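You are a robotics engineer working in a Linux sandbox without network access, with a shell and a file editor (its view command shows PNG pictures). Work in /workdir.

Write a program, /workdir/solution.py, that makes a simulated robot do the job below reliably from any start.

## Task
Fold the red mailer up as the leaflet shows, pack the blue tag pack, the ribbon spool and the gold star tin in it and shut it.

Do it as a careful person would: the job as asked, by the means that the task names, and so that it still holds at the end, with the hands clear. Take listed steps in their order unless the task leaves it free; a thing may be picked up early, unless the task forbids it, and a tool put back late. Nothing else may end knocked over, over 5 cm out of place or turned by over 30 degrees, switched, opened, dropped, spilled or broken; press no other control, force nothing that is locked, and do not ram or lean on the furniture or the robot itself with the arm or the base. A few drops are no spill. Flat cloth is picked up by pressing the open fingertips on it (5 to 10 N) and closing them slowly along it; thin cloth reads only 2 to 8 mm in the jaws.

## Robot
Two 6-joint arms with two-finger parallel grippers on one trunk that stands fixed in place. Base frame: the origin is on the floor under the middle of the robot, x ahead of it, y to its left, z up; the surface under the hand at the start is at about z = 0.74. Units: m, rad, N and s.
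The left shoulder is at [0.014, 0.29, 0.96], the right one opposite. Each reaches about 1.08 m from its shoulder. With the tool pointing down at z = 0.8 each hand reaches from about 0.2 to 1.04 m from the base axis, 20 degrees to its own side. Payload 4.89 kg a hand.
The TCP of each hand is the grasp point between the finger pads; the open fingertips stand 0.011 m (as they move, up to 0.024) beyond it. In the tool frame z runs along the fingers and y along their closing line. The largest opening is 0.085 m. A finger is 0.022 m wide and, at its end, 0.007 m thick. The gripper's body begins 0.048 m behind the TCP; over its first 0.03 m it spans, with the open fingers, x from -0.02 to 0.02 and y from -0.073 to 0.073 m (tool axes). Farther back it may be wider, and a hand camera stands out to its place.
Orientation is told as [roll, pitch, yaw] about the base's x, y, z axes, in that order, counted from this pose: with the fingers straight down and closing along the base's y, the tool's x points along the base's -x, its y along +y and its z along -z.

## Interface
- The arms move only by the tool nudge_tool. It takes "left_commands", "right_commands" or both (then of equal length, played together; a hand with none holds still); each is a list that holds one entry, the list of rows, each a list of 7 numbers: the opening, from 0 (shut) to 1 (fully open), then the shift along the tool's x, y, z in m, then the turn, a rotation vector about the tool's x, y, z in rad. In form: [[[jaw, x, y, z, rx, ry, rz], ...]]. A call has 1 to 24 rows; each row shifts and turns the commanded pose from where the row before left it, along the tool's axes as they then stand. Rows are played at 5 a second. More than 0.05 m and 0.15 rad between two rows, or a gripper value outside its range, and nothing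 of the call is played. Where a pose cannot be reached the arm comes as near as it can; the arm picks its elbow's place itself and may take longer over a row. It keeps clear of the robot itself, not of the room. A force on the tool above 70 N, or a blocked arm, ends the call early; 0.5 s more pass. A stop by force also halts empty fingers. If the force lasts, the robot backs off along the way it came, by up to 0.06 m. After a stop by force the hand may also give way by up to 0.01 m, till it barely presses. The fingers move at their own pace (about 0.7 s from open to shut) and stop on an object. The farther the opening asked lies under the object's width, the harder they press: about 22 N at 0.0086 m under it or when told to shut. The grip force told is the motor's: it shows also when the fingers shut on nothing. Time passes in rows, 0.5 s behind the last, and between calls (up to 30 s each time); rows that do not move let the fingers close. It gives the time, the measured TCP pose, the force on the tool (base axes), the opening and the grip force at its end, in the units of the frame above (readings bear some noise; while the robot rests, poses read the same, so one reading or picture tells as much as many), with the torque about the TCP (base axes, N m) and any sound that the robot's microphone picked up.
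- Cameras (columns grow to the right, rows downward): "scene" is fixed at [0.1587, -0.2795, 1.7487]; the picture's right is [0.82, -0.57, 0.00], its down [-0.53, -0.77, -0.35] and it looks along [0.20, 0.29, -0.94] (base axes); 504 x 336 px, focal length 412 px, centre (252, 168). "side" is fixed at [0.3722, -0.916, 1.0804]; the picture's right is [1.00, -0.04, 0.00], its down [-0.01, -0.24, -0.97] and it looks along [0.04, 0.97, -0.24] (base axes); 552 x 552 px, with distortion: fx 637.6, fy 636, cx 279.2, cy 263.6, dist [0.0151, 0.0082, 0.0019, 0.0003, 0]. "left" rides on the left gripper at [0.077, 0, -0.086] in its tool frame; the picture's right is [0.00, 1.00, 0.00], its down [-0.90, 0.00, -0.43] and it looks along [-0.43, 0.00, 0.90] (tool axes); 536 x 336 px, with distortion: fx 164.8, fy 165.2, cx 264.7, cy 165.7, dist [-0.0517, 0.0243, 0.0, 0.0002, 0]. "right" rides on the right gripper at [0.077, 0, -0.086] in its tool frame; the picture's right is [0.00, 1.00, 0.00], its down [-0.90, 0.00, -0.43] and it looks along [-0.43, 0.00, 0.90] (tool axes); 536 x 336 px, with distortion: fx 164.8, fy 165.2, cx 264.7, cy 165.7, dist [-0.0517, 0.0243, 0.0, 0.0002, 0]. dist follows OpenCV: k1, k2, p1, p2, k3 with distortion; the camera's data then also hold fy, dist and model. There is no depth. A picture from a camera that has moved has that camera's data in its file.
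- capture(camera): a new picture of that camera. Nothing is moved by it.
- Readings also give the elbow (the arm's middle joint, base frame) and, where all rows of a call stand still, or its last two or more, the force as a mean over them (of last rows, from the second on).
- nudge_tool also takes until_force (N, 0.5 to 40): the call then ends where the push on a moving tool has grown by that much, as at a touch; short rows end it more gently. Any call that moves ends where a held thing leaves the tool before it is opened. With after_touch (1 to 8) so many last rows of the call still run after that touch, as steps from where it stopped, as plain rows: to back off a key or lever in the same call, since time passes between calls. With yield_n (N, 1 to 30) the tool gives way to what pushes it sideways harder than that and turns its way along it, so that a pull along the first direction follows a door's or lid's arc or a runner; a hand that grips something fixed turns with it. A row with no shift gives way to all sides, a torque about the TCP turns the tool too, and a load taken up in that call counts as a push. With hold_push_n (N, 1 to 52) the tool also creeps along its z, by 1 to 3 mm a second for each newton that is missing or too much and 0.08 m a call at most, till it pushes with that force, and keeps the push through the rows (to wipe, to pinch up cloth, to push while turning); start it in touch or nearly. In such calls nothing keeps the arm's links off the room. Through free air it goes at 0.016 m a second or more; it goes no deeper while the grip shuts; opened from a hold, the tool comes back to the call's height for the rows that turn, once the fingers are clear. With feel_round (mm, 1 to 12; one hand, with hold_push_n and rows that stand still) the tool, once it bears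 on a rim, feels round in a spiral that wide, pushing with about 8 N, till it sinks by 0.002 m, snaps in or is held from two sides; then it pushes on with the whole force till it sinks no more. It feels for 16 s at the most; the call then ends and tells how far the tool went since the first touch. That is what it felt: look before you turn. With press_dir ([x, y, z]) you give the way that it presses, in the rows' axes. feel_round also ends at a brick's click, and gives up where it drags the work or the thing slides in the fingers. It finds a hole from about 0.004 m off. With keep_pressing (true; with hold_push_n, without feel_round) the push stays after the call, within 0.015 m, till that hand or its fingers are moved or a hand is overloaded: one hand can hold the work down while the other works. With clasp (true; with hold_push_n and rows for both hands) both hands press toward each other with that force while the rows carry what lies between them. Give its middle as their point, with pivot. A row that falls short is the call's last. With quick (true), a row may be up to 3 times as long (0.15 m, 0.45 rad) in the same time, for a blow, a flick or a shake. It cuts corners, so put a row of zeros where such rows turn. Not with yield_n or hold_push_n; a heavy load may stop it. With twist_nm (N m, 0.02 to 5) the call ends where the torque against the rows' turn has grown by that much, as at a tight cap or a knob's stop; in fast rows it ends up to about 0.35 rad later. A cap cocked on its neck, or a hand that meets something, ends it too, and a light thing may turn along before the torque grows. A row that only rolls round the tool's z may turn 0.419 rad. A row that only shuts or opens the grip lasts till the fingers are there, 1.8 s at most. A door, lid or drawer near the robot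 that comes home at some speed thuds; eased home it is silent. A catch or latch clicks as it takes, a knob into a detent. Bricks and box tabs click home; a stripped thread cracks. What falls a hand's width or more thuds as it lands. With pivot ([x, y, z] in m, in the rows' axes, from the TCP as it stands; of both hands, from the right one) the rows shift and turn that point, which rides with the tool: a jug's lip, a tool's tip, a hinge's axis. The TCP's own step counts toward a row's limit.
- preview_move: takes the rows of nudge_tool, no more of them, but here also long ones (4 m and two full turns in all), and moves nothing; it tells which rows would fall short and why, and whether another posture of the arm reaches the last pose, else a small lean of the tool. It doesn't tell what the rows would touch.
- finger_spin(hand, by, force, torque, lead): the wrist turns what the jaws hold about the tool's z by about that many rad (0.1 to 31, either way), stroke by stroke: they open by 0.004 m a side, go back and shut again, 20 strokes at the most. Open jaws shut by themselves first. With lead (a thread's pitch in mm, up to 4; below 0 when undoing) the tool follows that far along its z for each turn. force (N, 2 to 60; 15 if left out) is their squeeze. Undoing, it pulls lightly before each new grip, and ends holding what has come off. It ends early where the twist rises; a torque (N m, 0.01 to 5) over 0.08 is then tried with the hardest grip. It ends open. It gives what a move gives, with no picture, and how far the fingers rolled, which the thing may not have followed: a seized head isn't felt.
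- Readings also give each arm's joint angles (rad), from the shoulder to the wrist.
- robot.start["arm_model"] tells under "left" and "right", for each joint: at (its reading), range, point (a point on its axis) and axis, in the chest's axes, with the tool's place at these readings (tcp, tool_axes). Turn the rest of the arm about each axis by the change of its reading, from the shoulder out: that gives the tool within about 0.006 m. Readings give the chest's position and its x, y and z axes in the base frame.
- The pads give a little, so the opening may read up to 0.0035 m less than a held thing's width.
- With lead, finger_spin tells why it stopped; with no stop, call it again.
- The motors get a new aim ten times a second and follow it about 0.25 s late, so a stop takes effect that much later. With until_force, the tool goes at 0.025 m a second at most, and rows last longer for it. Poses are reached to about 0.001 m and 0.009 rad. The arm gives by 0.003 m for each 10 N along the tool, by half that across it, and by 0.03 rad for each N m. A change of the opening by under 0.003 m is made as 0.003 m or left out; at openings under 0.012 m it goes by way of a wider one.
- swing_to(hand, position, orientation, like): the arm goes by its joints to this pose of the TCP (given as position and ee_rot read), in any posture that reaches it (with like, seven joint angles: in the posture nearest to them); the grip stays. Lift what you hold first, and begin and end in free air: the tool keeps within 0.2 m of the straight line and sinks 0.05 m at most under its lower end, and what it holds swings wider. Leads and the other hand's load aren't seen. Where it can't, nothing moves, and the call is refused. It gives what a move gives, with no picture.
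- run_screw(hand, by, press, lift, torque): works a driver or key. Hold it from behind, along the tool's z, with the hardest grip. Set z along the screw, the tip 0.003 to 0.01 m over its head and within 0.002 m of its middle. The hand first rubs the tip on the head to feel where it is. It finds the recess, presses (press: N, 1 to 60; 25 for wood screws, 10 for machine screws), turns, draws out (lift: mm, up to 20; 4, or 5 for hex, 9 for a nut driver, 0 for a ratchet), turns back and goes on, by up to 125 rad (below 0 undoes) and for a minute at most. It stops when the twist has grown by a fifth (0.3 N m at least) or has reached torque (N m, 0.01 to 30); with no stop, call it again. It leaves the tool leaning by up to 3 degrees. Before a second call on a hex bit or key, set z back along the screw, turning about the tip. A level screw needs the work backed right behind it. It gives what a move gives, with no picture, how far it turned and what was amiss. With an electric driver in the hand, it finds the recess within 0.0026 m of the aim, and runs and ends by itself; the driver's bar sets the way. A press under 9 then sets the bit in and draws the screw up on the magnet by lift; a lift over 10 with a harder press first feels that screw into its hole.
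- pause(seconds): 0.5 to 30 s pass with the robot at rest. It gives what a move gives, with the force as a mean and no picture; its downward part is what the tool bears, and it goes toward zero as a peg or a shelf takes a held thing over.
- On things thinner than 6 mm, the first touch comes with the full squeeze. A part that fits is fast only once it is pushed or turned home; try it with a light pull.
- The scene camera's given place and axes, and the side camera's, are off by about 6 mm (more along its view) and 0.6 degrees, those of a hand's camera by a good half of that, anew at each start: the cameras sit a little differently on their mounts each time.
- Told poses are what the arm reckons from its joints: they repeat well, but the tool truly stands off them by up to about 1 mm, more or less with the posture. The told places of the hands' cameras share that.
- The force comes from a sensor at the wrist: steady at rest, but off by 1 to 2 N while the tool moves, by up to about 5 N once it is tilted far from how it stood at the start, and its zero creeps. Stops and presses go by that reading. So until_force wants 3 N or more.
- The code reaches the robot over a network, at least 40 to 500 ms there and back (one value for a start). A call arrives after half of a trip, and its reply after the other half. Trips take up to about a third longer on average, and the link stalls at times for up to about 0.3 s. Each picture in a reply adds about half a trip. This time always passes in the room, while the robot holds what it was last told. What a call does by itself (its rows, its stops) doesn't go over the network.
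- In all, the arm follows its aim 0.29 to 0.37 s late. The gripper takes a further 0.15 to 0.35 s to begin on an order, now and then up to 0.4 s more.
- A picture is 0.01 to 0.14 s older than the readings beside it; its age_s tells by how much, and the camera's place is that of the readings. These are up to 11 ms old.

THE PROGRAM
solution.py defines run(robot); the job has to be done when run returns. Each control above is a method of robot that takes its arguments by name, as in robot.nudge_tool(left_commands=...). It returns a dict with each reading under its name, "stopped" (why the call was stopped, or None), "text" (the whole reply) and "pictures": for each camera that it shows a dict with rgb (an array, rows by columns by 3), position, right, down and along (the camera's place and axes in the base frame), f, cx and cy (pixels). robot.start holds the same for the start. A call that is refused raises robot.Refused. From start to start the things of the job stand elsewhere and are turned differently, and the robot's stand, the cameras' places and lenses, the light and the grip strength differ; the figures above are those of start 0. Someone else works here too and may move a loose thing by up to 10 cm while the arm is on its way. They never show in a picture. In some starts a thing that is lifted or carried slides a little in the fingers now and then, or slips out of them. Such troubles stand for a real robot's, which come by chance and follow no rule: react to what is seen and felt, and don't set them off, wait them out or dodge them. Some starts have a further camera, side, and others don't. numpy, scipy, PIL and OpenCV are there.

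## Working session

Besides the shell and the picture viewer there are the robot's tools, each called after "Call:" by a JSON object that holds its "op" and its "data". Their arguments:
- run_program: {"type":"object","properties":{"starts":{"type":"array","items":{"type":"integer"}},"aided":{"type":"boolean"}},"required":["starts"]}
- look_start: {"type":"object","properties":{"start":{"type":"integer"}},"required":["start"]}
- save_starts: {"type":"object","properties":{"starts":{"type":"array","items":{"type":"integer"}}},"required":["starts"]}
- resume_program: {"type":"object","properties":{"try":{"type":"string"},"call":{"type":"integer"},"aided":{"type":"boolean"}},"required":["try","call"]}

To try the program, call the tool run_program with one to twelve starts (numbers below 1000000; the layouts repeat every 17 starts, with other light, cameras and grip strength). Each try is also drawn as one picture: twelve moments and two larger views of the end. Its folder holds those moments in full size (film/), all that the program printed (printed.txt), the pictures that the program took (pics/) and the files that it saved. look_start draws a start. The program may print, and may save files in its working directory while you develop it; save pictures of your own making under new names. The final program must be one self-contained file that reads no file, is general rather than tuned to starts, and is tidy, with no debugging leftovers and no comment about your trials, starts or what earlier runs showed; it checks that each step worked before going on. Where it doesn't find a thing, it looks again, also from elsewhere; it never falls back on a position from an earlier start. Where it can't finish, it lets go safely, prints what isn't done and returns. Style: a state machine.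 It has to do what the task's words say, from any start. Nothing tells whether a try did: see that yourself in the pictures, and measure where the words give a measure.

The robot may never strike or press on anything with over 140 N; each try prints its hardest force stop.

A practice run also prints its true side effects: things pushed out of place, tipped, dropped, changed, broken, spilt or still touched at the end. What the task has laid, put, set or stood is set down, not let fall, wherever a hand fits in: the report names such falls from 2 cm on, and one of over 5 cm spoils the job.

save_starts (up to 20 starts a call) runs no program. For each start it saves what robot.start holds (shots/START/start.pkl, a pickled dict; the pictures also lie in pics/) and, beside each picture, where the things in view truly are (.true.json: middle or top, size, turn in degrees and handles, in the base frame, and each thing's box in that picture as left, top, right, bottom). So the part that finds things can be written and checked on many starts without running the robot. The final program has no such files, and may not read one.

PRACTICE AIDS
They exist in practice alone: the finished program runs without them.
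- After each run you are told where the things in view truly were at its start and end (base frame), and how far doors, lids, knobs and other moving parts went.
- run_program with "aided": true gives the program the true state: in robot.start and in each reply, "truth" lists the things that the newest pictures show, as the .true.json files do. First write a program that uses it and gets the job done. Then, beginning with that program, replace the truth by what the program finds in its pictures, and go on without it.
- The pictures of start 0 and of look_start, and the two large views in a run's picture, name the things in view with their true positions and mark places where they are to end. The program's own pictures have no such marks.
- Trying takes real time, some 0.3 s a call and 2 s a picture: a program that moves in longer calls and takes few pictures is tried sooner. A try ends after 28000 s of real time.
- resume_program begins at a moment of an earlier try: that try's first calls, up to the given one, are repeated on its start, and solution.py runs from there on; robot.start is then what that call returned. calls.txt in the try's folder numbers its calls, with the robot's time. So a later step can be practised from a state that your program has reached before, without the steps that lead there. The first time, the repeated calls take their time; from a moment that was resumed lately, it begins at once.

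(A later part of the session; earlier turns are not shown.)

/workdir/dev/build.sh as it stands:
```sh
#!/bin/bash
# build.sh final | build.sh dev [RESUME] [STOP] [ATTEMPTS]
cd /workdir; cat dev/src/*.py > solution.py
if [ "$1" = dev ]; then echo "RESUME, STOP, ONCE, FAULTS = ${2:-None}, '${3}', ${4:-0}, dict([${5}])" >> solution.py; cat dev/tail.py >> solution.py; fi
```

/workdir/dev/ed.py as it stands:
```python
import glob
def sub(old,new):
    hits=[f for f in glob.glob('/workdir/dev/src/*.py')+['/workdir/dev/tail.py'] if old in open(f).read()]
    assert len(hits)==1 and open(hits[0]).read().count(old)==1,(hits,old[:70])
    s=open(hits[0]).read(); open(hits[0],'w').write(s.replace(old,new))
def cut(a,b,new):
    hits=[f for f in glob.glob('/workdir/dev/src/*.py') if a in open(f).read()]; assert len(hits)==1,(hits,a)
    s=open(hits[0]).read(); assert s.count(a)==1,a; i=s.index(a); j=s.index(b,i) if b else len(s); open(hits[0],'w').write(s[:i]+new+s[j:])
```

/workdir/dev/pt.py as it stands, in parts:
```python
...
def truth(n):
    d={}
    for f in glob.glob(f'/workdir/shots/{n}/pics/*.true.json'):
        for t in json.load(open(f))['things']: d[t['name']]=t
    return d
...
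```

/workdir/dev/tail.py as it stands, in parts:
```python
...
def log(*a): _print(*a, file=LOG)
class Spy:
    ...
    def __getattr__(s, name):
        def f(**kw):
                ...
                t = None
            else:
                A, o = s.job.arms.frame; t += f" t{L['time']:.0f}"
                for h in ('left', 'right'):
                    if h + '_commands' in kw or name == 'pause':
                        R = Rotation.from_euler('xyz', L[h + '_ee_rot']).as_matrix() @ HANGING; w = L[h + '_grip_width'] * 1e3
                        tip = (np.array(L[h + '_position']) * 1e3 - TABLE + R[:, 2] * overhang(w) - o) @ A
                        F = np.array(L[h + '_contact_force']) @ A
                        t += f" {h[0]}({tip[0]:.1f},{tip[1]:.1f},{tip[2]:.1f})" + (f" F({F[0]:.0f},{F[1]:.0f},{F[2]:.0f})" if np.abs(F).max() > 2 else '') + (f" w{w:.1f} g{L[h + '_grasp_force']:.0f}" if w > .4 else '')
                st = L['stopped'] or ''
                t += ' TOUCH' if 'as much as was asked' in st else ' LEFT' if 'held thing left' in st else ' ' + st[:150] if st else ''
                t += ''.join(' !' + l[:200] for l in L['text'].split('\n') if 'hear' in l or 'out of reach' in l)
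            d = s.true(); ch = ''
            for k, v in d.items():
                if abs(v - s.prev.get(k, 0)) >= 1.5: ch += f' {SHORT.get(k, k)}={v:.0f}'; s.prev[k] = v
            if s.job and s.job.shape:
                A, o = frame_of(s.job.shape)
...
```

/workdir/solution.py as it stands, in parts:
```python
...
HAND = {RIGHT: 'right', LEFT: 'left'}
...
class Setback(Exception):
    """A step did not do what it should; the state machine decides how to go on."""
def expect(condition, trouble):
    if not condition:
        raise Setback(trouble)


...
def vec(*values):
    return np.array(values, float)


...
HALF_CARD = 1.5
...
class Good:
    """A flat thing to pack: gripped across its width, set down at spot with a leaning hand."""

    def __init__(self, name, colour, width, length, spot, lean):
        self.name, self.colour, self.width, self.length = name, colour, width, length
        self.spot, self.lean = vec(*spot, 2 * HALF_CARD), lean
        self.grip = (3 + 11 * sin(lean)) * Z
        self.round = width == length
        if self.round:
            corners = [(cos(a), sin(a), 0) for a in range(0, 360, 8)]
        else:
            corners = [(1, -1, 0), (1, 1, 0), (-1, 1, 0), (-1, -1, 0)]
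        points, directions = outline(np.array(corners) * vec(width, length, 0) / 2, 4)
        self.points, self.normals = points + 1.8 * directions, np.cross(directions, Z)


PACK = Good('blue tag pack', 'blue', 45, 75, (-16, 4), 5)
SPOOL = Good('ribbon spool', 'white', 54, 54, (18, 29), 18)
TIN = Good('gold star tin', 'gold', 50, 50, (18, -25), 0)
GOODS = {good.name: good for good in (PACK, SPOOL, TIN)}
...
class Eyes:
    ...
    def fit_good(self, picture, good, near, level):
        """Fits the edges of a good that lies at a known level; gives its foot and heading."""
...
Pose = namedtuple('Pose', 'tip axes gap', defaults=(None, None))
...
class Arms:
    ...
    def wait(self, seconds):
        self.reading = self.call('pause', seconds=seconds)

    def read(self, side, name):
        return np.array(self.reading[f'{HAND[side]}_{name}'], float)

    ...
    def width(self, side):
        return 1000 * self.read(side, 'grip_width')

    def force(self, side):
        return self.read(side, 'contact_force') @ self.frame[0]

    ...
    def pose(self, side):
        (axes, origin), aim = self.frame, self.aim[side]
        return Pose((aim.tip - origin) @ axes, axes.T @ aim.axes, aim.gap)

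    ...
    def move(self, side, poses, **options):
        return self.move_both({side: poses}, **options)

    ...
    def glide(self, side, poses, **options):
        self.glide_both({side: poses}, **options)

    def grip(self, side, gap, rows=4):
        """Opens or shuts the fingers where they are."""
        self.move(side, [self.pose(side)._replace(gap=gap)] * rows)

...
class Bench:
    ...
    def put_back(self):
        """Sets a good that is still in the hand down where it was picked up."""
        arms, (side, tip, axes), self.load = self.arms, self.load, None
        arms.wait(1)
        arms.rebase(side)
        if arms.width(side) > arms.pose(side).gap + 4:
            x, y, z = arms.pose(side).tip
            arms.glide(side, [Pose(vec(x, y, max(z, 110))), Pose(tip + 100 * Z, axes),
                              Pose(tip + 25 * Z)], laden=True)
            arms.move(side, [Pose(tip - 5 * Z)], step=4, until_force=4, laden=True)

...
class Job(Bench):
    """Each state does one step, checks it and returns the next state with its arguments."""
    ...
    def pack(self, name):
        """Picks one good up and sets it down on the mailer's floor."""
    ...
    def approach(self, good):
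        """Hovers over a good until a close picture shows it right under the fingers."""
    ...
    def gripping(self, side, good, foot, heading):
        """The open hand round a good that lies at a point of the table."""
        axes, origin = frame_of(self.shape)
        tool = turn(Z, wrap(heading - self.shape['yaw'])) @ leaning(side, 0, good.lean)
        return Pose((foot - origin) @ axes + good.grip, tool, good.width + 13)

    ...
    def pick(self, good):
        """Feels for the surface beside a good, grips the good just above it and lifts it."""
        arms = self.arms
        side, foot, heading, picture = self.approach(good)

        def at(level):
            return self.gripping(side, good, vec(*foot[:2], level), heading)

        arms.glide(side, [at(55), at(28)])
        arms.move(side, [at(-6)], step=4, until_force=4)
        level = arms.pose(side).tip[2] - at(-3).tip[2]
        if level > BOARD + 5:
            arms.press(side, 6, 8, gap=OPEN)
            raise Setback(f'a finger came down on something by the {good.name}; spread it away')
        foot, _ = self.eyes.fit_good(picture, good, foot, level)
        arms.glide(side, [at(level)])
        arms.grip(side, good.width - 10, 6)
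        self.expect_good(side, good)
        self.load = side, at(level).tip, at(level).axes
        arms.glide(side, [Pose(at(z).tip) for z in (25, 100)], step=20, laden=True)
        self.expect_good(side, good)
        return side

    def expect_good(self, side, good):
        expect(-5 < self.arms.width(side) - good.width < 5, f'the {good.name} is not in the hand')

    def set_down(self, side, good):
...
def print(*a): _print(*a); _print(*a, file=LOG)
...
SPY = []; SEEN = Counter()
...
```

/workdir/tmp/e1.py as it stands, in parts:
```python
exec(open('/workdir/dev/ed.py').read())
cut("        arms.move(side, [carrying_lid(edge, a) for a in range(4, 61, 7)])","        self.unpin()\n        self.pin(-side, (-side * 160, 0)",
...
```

View /tmp/pk.png

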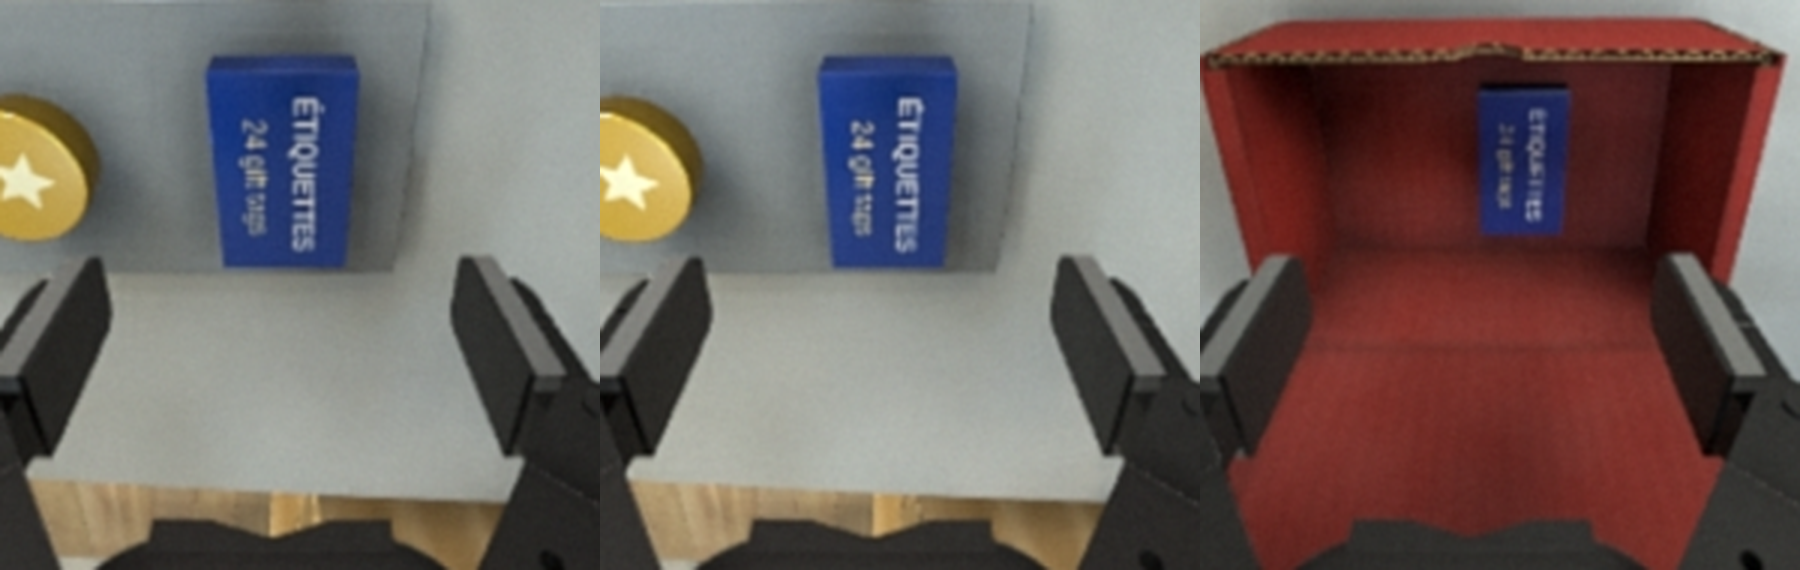

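```bash
cd /workdir
dev/build.sh dev "(58,197,228)" 'make_room' 1 ''
cat >> solution.py <<'E'

def _pick(self, good):
    arms = self.arms
    side, foot, heading, picture = self.approach(good)
    def at(level):
        return self.gripping(side, good, vec(*foot[:2], level), heading)
    arms.glide(side, [at(55), at(28)])
    arms.move(side, [at(-6)], step=4, until_force=4)
    level = arms.pose(side).tip[2] - at(-3).tip[2]
    foot, _ = self.eyes.fit_good(picture, good, foot, level)
    arms.glide(side, [at(level)])
    def rd(): return f"w{arms.width(side):.1f} g{float(arms.read(side, 'grasp_force')):.1f} {'CRACK' if 'crack' in arms.reading['text'] else ''} {(arms.reading['stopped'] or '')[:40]}"
    for gap in (44.2, 43.8, 43.5, 43.2, 42.9, 42.6, 42.3, 42.0):
        arms.grip(side, gap + 3.2, 5)
        arms.grip(side, gap, 5); a = rd()
        arms.glide(side, [Pose(at(level + 12).tip)], step=20); b = rd()
        arms.wait(4); c = rd() + f" Fz{arms.force(side)[2]:.2f}"
        self.arms.picture(HAND[side]); z = SPY[0].truth[good.name]['foot_top_z'][0]
        arms.glide(side, [Pose(at(level).tip)], step=5)
        print(gap, a, '|', b, '|', c, '| z', z)
    raise Setback('end')
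Job.pick = _pick
E
```

```text
(no output)
```

Call:
{"op": "resume_program", "data": {"try": "058_start228", "call": 197, "aided": true}}

```text
start 228: the program ran to its end; ended at 539 s after 67 calls; force stops 0; side effects: none; picture: runs/060_start228/film.png
truly, at the start (base frame, m): red mailer middle [0.394, 0.166, 0.741], turned -89.0 degrees; blue tag pack middle [0.52, -0.183, 0.756], turned -85.0 degrees; red mailer inside top [0.398, 0.166, 0.743], turned -89.0 degrees; ribbon spool middle [0.341, -0.2, 0.756], turned -85.0 degrees; gold star tin middle [0.43, -0.191, 0.756], turned -85.0 degrees; red mailer back wall middle [0.493, 0.168, 0.741], turned to -0.0 degrees (shut 90.0, open 0.0); red mailer lid middle [0.589, 0.169, 0.741], turned to -0.0 degrees (shut 90.0, open 0.0); red mailer left back ear middle [0.49, 0.285, 0.741], turned to 0.0 degrees (shut 90.0, open 0.0); red mailer left lid wing middle [0.588, 0.278, 0.741], turned to 0.0 degrees (shut 90.0, open 0.0); goods board middle [0.43, -0.191, 0.744], turned -85.0 degrees; red mailer right back ear middle [0.493, 0.05, 0.741], turned to 0.0 degrees (shut 90.0, open 0.0); red mailer right lid wing middle [0.59, 0.059, 0.741], turned to 0.0 degrees (shut 90.0, open 0.0); red mailer tuck flap middle [0.682, 0.17, 0.741], turned to -0.0 degrees (shut 90.0, open 0.0); red mailer left outer wall middle [0.393, 0.296, 0.741], turned to 0.0 degrees (shut 90.0, open 0.0); red mailer left wall top middle [0.392, 0.336, 0.741], turned to 0.0 degrees (shut 90.0, open 0.0); red mailer right outer wall middle [0.396, 0.036, 0.741], turned to 0.0 degrees (shut 90.0, open 0.0)
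truly, at the end (base frame, m): red mailer middle [0.611, 0.174, 0.741], turned -89.0 degrees; blue tag pack middle [0.52, -0.181, 0.756], turned -85.0 degrees; red mailer inside top [0.615, 0.174, 0.743], turned -89.0 degrees; ribbon spool middle [0.341, -0.2, 0.756], turned -85.0 degrees; gold star tin middle [0.43, -0.191, 0.756], turned -85.0 degrees; red mailer left lid wing middle [0.672, 0.284, 0.875], turned to 0.0 degrees (shut 90.0, open 0.0); red mailer right lid wing middle [0.675, 0.065, 0.875], turned to 0.1 degrees (shut 90.0, open 0.0); red mailer right wall top middle [0.612, 0.083, 0.814], turned to 93.7 degrees (shut 90.0, open 0.0); red mailer left wall top middle [0.61, 0.264, 0.814], turned to 93.7 degrees (shut 90.0, open 0.0); red mailer right outer wall middle [0.612, 0.08, 0.778], turned to 89.6 degrees (shut 90.0, open 0.0); red mailer left outer wall middle [0.61, 0.267, 0.778], turned to 89.6 degrees (shut 90.0, open 0.0); red mailer tuck flap middle [0.664, 0.174, 0.966], turned to 17.1 degrees (shut 90.0, open 0.0); red mailer right inner wall middle [0.612, 0.087, 0.778], turned to 85.7 degrees (shut 90.0, open 0.0); red mailer left inner wall middle [0.61, 0.26, 0.778], turned to 85.8 degrees (shut 90.0, open 0.0); red mailer left back ear middle [0.644, 0.264, 0.777], turned to 89.5 degrees (shut 90.0, open 0.0); red mailer lid middle [0.673, 0.174, 0.874], turned to 0.8 degrees (shut 90.0, open 0.0)
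truly, parts that move: red mailer back wall turns from 90 (shut) to 0 (open) degrees: -0 at the start, -0 to 89.2 on the way, 89.2 at the end; red mailer lid turns from 90 (shut) to 0 (open) degrees: -0 at the start, -0 to 0.8 on the way, 0.8 at the end; red mailer left back ear turns from 90 (shut) to 0 (open) degrees: 0 at the start, 0 to 89.5 on the way, 89.5 at the end; red mailer left lid wing turns from 90 (shut) to 0 (open) degrees: 0 at the start, 0 to 0 on the way, 0 at the end; red mailer right back ear turns from 90 (shut) to 0 (open) degrees: 0 at the start, 0 to 0 on the way, 0 at the end; red mailer right lid wing turns from 90 (shut) to 0 (open) degrees: 0 at the start, 0 to 0.1 on the way, 0.1 at the end; red mailer tuck flap turns from 90 (shut) to 0 (open) degrees: -0 at the start, -0 to 17.1 on the way, 17.1 at the end; red mailer left outer wall turns from 90 (shut) to 0 (open) degrees: 0 at the start, 0 to 89.6 on the way, 89.6 at the end
pack blue tag pack
44.2 w45.2 g2.3   | w45.2 g1.8   | w45.2 g1.4   Fz0.40 | z 0.76
43.8 w44.8 g3.6   | w44.8 g3.6   | w44.8 g3.4   Fz0.20 | z 0.761
43.5 w44.8 g3.6   | w44.8 g4.4   | w44.8 g4.0   Fz0.10 | z 0.761
43.2 w43.2 g0.1   | w43.2 g0.0   | w43.2 g0.0   Fz0.30 | z 0.748
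42.9 w42.8 g0.1   | w42.8 g0.0   | w42.8 g0.0   Fz0.30 | z 0.748
42.6 w42.8 g0.1   | w42.8 g0.1   | w42.8 g0.0   Fz0.20 | z 0.748
42.3 w42.8 g0.1   | w42.8 g0.2   | w42.8 g0.1   Fz0.20 | z 0.748
42.0 w42.4 g2.2   | w42.4 g2.1   | w42.4 g1.9   Fz0.20 | z 0.76
  setback: end
Not done: "pack blue tag pack" and the steps after it.
```

```bash
cd /workdir && python3 - <<'E'
import re,glob
for f in sorted(glob.glob('runs/04[5-9]*/log.txt')+glob.glob('runs/05[0-8]*/log.txt')):
    ws=[float(m) for m in re.findall(r'^#\d+ pick:\d+ t\d+ [rl]\([^)]*\)(?: F\([^)]*\))? w([\d.]+)',open(f).read(),re.M)]
    out=[]
    for w in ws:
        if not out or out[-1]!=w: out.append(w)
    if out: print(f[5:18],*out)
E
```

```text
045_start119/ 63.1 44.4 71.6 53.6 67.6 67.9 49.6
045_start121/ 63.2 42.3 72.4 54.1 68.3 50.0
045_start125/ 62.7 41.9 72.3 54.1 68.3 50.2
046_start120/ 63.2
046_start122/ 62.9 43.9 72.4 54.1 68.3 50.0
046_start123/ 63.3 44.0 72.4 54.0 68.4
046_start126/ 63.2 42.4 72.4 53.2 68.4 49.2
046_start149/ 62.9 43.9 72.0 53.5 67.9 49.7
047_start205/ 63.3 42.3 35.2 62.8 63.3 63.6
047_start208/ 62.8 63.1 62.8 43.9 72.5 67.9 72.7 53.6 68.4 40.4 67.9 68.4 67.9 49.9
047_start209/ 63.2 43.2 72.4 64.8 72.0 54.0 68.4 49.7
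047_start213/ 63.2 63.7 63.2 43.7 72.0 54.1 68.4 49.9
047_start214/ 63.4 63.7 63.4 44.2 72.3 54.1 67.8 49.6
047_start220/ 63.3 42.9 72.3 53.7 68.4 49.5
048_start204/ 58.0 44.0 67.2 54.0 63.2 50.0
048_start205/ 58.0 42.0 67.2 66.8 67.2 66.8 53.6 44.0 67.2 54.0 62.8 49.6
048_start206/ 57.9 85.1 57.9 85.8 57.9 85.1 57.9 44.2 67.2 53.8 63.4 49.6
048_start207/ 58.4 44.0 67.2 54.0 63.2 49.2
048_start212/ 58.0 43.9 67.1 53.6 63.2 49.7
048_start215/ 58.0 42.9 67.3 53.6 63.2 49.9
048_start216/ 58.3 42.8 67.3 54.0 63.4 50.0
048_start218/ 58.3 42.7 67.2 54.0 63.1 49.9
048_start219/ 58.1 44.0 67.1 53.9 63.1 63.6 63.1 49.9
048_start220/ 58.5 42.9 67.2 54.0 63.3 50.1
049_start205/ 58.0 42.8 67.2 53.6 63.3 49.6
049_start215/ 58.0 42.3 67.3 53.9 63.2 49.3
049_start223/ 58.3 44.3 67.3 67.6 67.3 53.9 63.2 49.9
057_start224/ 58.3 43.5 58.3 43.2 67.3 53.6 62.9 49.9
058_start225/ 58.1 58.4 58.1 43.9 67.3 53.1 63.4 50.2
058_start226/ 58.5 41.7 66.9 53.7 62.7 49.5
058_start227/ 58.1 42.0 66.9 53.9 63.1 49.9
058_start228/ 58.4 40.0 58.4 40.4 67.2 53.6 63.2 49.6
058_start230/ 58.3 58.0 58.3 43.9 67.2 54.0 62.8 63.1 62.8 49.9
058_start231/ 58.3 44.0 66.7 67.2 66.7 54.0 44.0 67.2 53.7 63.2 49.7
058_start234/ 58.4 85.5 58.4 44.5 67.2 54.0 63.2 50.1
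058_start237/ 58.3 43.5 67.2 54.0 63.2 50.0
```

```bash
cd /workdir && cp -r dev/src dev/src_060 && python3 - <<'E'
exec(open('/workdir/dev/ed.py').read())
sub('''    """A flat thing to pack: gripped across its width, set down at spot with a leaning hand."""

    def __init__(self, name, colour, width, length, spot, lean):
        self.name, self.colour, self.width, self.length = name, colour, width, length
        self.spot, self.lean = vec(*spot, 2 * HALF_CARD), lean
''','''    """A flat thing to pack.  The jaws shut by bite under its width; it is set down at spot
    with a leaning hand."""

    def __init__(self, name, colour, width, length, bite, spot, lean):
        self.name, self.colour, self.width, self.length = name, colour, width, length
        self.bite, self.spot, self.lean = bite, vec(*spot, 2 * HALF_CARD), lean
''')
sub("45, 75, (-16, 4), 5)","45, 75, 1, (-16, 4), 5)")
sub("54, 54, (18, 29), 18)","54, 54, 7, (18, 29), 18)")
sub("50, 50, (18, -25), 0)","50, 50, 7, (18, -25), 0)")
sub('''    def force(self, side):
''','''    def grip_force(self, side):
        return self.read(side, 'grasp_force')

    def force(self, side):
''')
sub("        if arms.width(side) > arms.pose(side).gap + 4:\n","        if arms.grip_force(side) > 0.7:\n")
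sub('''        arms.grip(side, good.width - 10, 6)
        self.expect_good(side, good)
''','''        self.close_on(side, good)
''')
sub('''    def expect_good(self, side, good):
        expect(-5 < self.arms.width(side) - good.width < 5, f'the {good.name} is not in the hand')
''','''    def close_on(self, side, good):
        """Shuts the fingers no further than it takes to hold a good, since a carton crushes."""
        here = self.arms.pose(side)
        for gap in good.width - good.bite - 0.4 * np.arange(7):
            self.arms.move(side, [here._replace(gap=gap + 4)] * 4 + [here._replace(gap=gap)] * 5)
            if self.arms.grip_force(side) > 1.3:
                break
        self.expect_good(side, good)

    def expect_good(self, side, good):
        expect(self.arms.grip_force(side) > 0.7 and abs(self.arms.width(side) - good.width) < 5,
               f'the {good.name} is not in the hand')
''')
sub("arms.move(side, [at(-6)], step=4, until_force=4)","arms.move(side, [at(-6)], step=2.5, until_force=4)")
E
sed -i "s/g{L\[h + '_grasp_force'\]:.0f}/g{L[h + '_grasp_force']:.1f}/" dev/tail.py
dev/build.sh dev "(58,197,228)" 'fold_wing' 0 ''; python3 -c "import ast;ast.parse(open('solution.py').read())"
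```

```text
(no output)
```

Call:
{"op": "resume_program", "data": {"try": "058_start228", "call": 197, "aided": true}}

```text
start 228: the program ran to its end; ended at 538 s after 78 calls; force stops 0; side effects: none; picture: runs/061_start228/film.png
truly, at the start (base frame, m): red mailer middle [0.394, 0.166, 0.741], turned -89.0 degrees; blue tag pack middle [0.52, -0.183, 0.756], turned -85.0 degrees; red mailer inside top [0.398, 0.166, 0.743], turned -89.0 degrees; ribbon spool middle [0.341, -0.2, 0.756], turned -85.0 degrees; gold star tin middle [0.43, -0.191, 0.756], turned -85.0 degrees; red mailer back wall middle [0.493, 0.168, 0.741], turned to -0.0 degrees (shut 90.0, open 0.0); red mailer lid middle [0.589, 0.169, 0.741], turned to -0.0 degrees (shut 90.0, open 0.0); red mailer left back ear middle [0.49, 0.285, 0.741], turned to 0.0 degrees (shut 90.0, open 0.0); red mailer left lid wing middle [0.588, 0.278, 0.741], turned to 0.0 degrees (shut 90.0, open 0.0); goods board middle [0.43, -0.191, 0.744], turned -85.0 degrees; red mailer right back ear middle [0.493, 0.05, 0.741], turned to 0.0 degrees (shut 90.0, open 0.0); red mailer right lid wing middle [0.59, 0.059, 0.741], turned to 0.0 degrees (shut 90.0, open 0.0); red mailer tuck flap middle [0.682, 0.17, 0.741], turned to -0.0 degrees (shut 90.0, open 0.0); red mailer left outer wall middle [0.393, 0.296, 0.741], turned to 0.0 degrees (shut 90.0, open 0.0); red mailer left wall top middle [0.392, 0.336, 0.741], turned to 0.0 degrees (shut 90.0, open 0.0); red mailer right outer wall middle [0.396, 0.036, 0.741], turned to 0.0 degrees (shut 90.0, open 0.0)
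truly, at the end (base frame, m): red mailer middle [0.611, 0.174, 0.741], turned -89.0 degrees; blue tag pack middle [0.614, 0.222, 0.751], turned 3.0 degrees; red mailer inside top [0.615, 0.174, 0.743], turned -89.0 degrees; ribbon spool middle [0.642, 0.156, 0.751], turned -84.0 degrees; gold star tin middle [0.589, 0.154, 0.751], turned -84.0 degrees; red mailer lid middle [0.674, 0.175, 0.874], turned to 0.0 degrees (shut 90.0, open 0.0); red mailer tuck flap middle [0.667, 0.175, 0.966], turned to 15.7 degrees (shut 90.0, open 0.0); red mailer front wall middle [0.549, 0.174, 0.778], turned to 89.2 degrees (shut 90.0, open 0.0); red mailer right wall top middle [0.613, 0.084, 0.814], turned to 93.7 degrees (shut 90.0, open 0.0); red mailer left wall top middle [0.61, 0.265, 0.814], turned to 93.7 degrees (shut 90.0, open 0.0); red mailer back wall middle [0.673, 0.175, 0.778], turned to 89.3 degrees (shut 90.0, open 0.0); red mailer right lid wing middle [0.676, 0.066, 0.875], turned to 0.1 degrees (shut 90.0, open 0.0); red mailer left lid wing middle [0.673, 0.285, 0.875], turned to 0.0 degrees (shut 90.0, open 0.0); red mailer right inner wall middle [0.612, 0.088, 0.778], turned to 85.7 degrees (shut 90.0, open 0.0); red mailer left inner wall middle [0.61, 0.261, 0.778], turned to 85.8 degrees (shut 90.0, open 0.0); red mailer right outer wall middle [0.613, 0.081, 0.778], turned to 89.6 degrees (shut 90.0, open 0.0)
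truly, parts that move: red mailer back wall turns from 90 (shut) to 0 (open) degrees: -0 at the start, -0 to 89.3 on the way, 89.3 at the end; red mailer lid turns from 90 (shut) to 0 (open) degrees: -0 at the start, -0 to 0.8 on the way, 0 at the end; red mailer left back ear turns from 90 (shut) to 0 (open) degrees: 0 at the start, 0 to 89.5 on the way, 89.5 at the end; red mailer left lid wing turns from 90 (shut) to 0 (open) degrees: 0 at the start, 0 to 0 on the way, 0 at the end; red mailer right back ear turns from 90 (shut) to 0 (open) degrees: 0 at the start, 0 to 0 on the way, 0 at the end; red mailer right lid wing turns from 90 (shut) to 0 (open) degrees: 0 at the start, 0 to 0.1 on the way, 0.1 at the end; red mailer tuck flap turns from 90 (shut) to 0 (open) degrees: -0 at the start, -0 to 17.1 on the way, 15.7 at the end; red mailer left outer wall turns from 90 (shut) to 0 (open) degrees: 0 at the start, 0 to 89.6 on the way, 89.6 at the end
pack blue tag pack
make room
make room
pack ribbon spool
pack gold star tin
fold wing left
The mailer is folded, packed and shut.
```

```bash
cd /workdir && grep -E "pick|close_on|set_down|make_room|setback|===" runs/061_start228/log.txt | cut -c1-150
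```

```text
=== ('pack', 'blue tag pack') after call 197
#210 pick:1465 t434 r(354.7,-94.8,32.1) w58.4 g0.1 
#211 pick:1466 t437 r(354.6,-94.8,9.4) w58.4 g0.6 TOUCH 
#212 pick:1472 t439 r(354.5,-94.8,12.3) w58.4 g0.1 
#213 close_on:1483 t442 r(354.8,-94.6,11.9) w45.2 g2.1 
#214 pick:1475 t444 r(353.8,-94.5,104.3) w45.2 g2.2 >> pack(354,-95,108)
#215 set_down:1505 t448 r(-15.9,-5.1,106.1) w45.2 g1.5 >> pack(-15,-5,110)
#216 set_down:1507 t450 r(-16.0,1.6,29.4) w45.2 g1.3 >> pack(-16,2,33)
#217 set_down:1509 t452 r(-15.7,5.0,4.5) w44.8 g1.9 TOUCH >> pack(-15,5,11)
#218 set_down:1512 t454 r(-15.7,4.6,4.4) w50.8 g0.1 
#219 set_down:1514 t456 r(-15.8,-5.6,107.4) w50.8 g0.1 
=== ('make_room',) after call 221
#224 make_room:1359 t462 r(25.0,3.0,29.6) 
#225 make_room:1360 t464 r(24.6,3.7,8.0) 
#226 make_room:1361 t466 r(-11.8,4.0,8.1) >> pack(-46,5,11)
#227 make_room:1362 t468 r(-0.4,-8.1,110.3) 
=== ('make_room',) after call 227
=== ('pack', 'ribbon spool') after call 229
#241 pick:1465 t482 r(369.2,-275.5,34.3) w67.2 g0.2 
#242 pick:1466 t485 r(369.8,-275.9,11.3) w67.2 g0.1 TOUCH 
#243 pick:1472 t486 r(369.6,-275.9,14.7) w67.2 g0.1 
#244 close_on:1483 t489 r(370.4,-275.2,15.1) w53.6 g33.7 
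#245 pick:1475 t491 r(370.3,-275.8,107.6) w53.6 g33.7 >> spool(371,-275,109)
#246 set_down:1505 t495 r(17.7,-3.8,110.4) F(2,0,0) w53.6 g33.3 >> spool(19,-3,112)
#247 set_down:1507 t497 r(18.7,21.4,32.8) w53.6 g33.8 >> spool(19,23,34)
#248 set_down:1509 t499 r(17.7,29.8,9.6) w53.6 g33.2 TOUCH >> spool(18,31,11)
#249 set_down:1512 t501 r(17.8,28.9,8.8) w60.4 g0.1 >> pack(-48,4,11)
#250 set_down:1514 t503 r(18.0,-3.8,109.2) w60.4 g0.1 
=== ('pack', 'gold star tin') after call 252
#264 pick:1465 t516 r(362.1,-186.2,31.1) w63.2 g0.1 
#265 pick:1466 t519 r(361.7,-185.8,8.1) w63.2 g0.0 TOUCH 
#266 pick:1472 t520 r(362.4,-186.8,11.4) w63.2 g0.1 
#267 close_on:1483 t523 r(361.8,-186.3,12.2) w49.6 g32.5 >> tin(363,-185,18)
#268 pick:1475 t525 r(361.7,-186.4,103.5) w49.6 g32.7 >> tin(363,-185,109)
#269 set_down:1505 t528 r(16.8,-26.3,108.3) w49.6 g32.3 >> tin(18,-24,114)
#270 set_down:1507 t529 r(18.8,-24.8,28.6) w49.6 g33.3 >> tin(20,-23,34)
#271 set_down:1509 t532 r(18.3,-24.6,5.5) w49.6 g33.1 TOUCH >> tin(19,-22,11)
#272 set_down:1512 t534 r(18.4,-24.5,4.8) w56.4 g0.1 
#273 set_down:1514 t536 r(18.2,-26.0,106.0) w56.4 g0.0 
```

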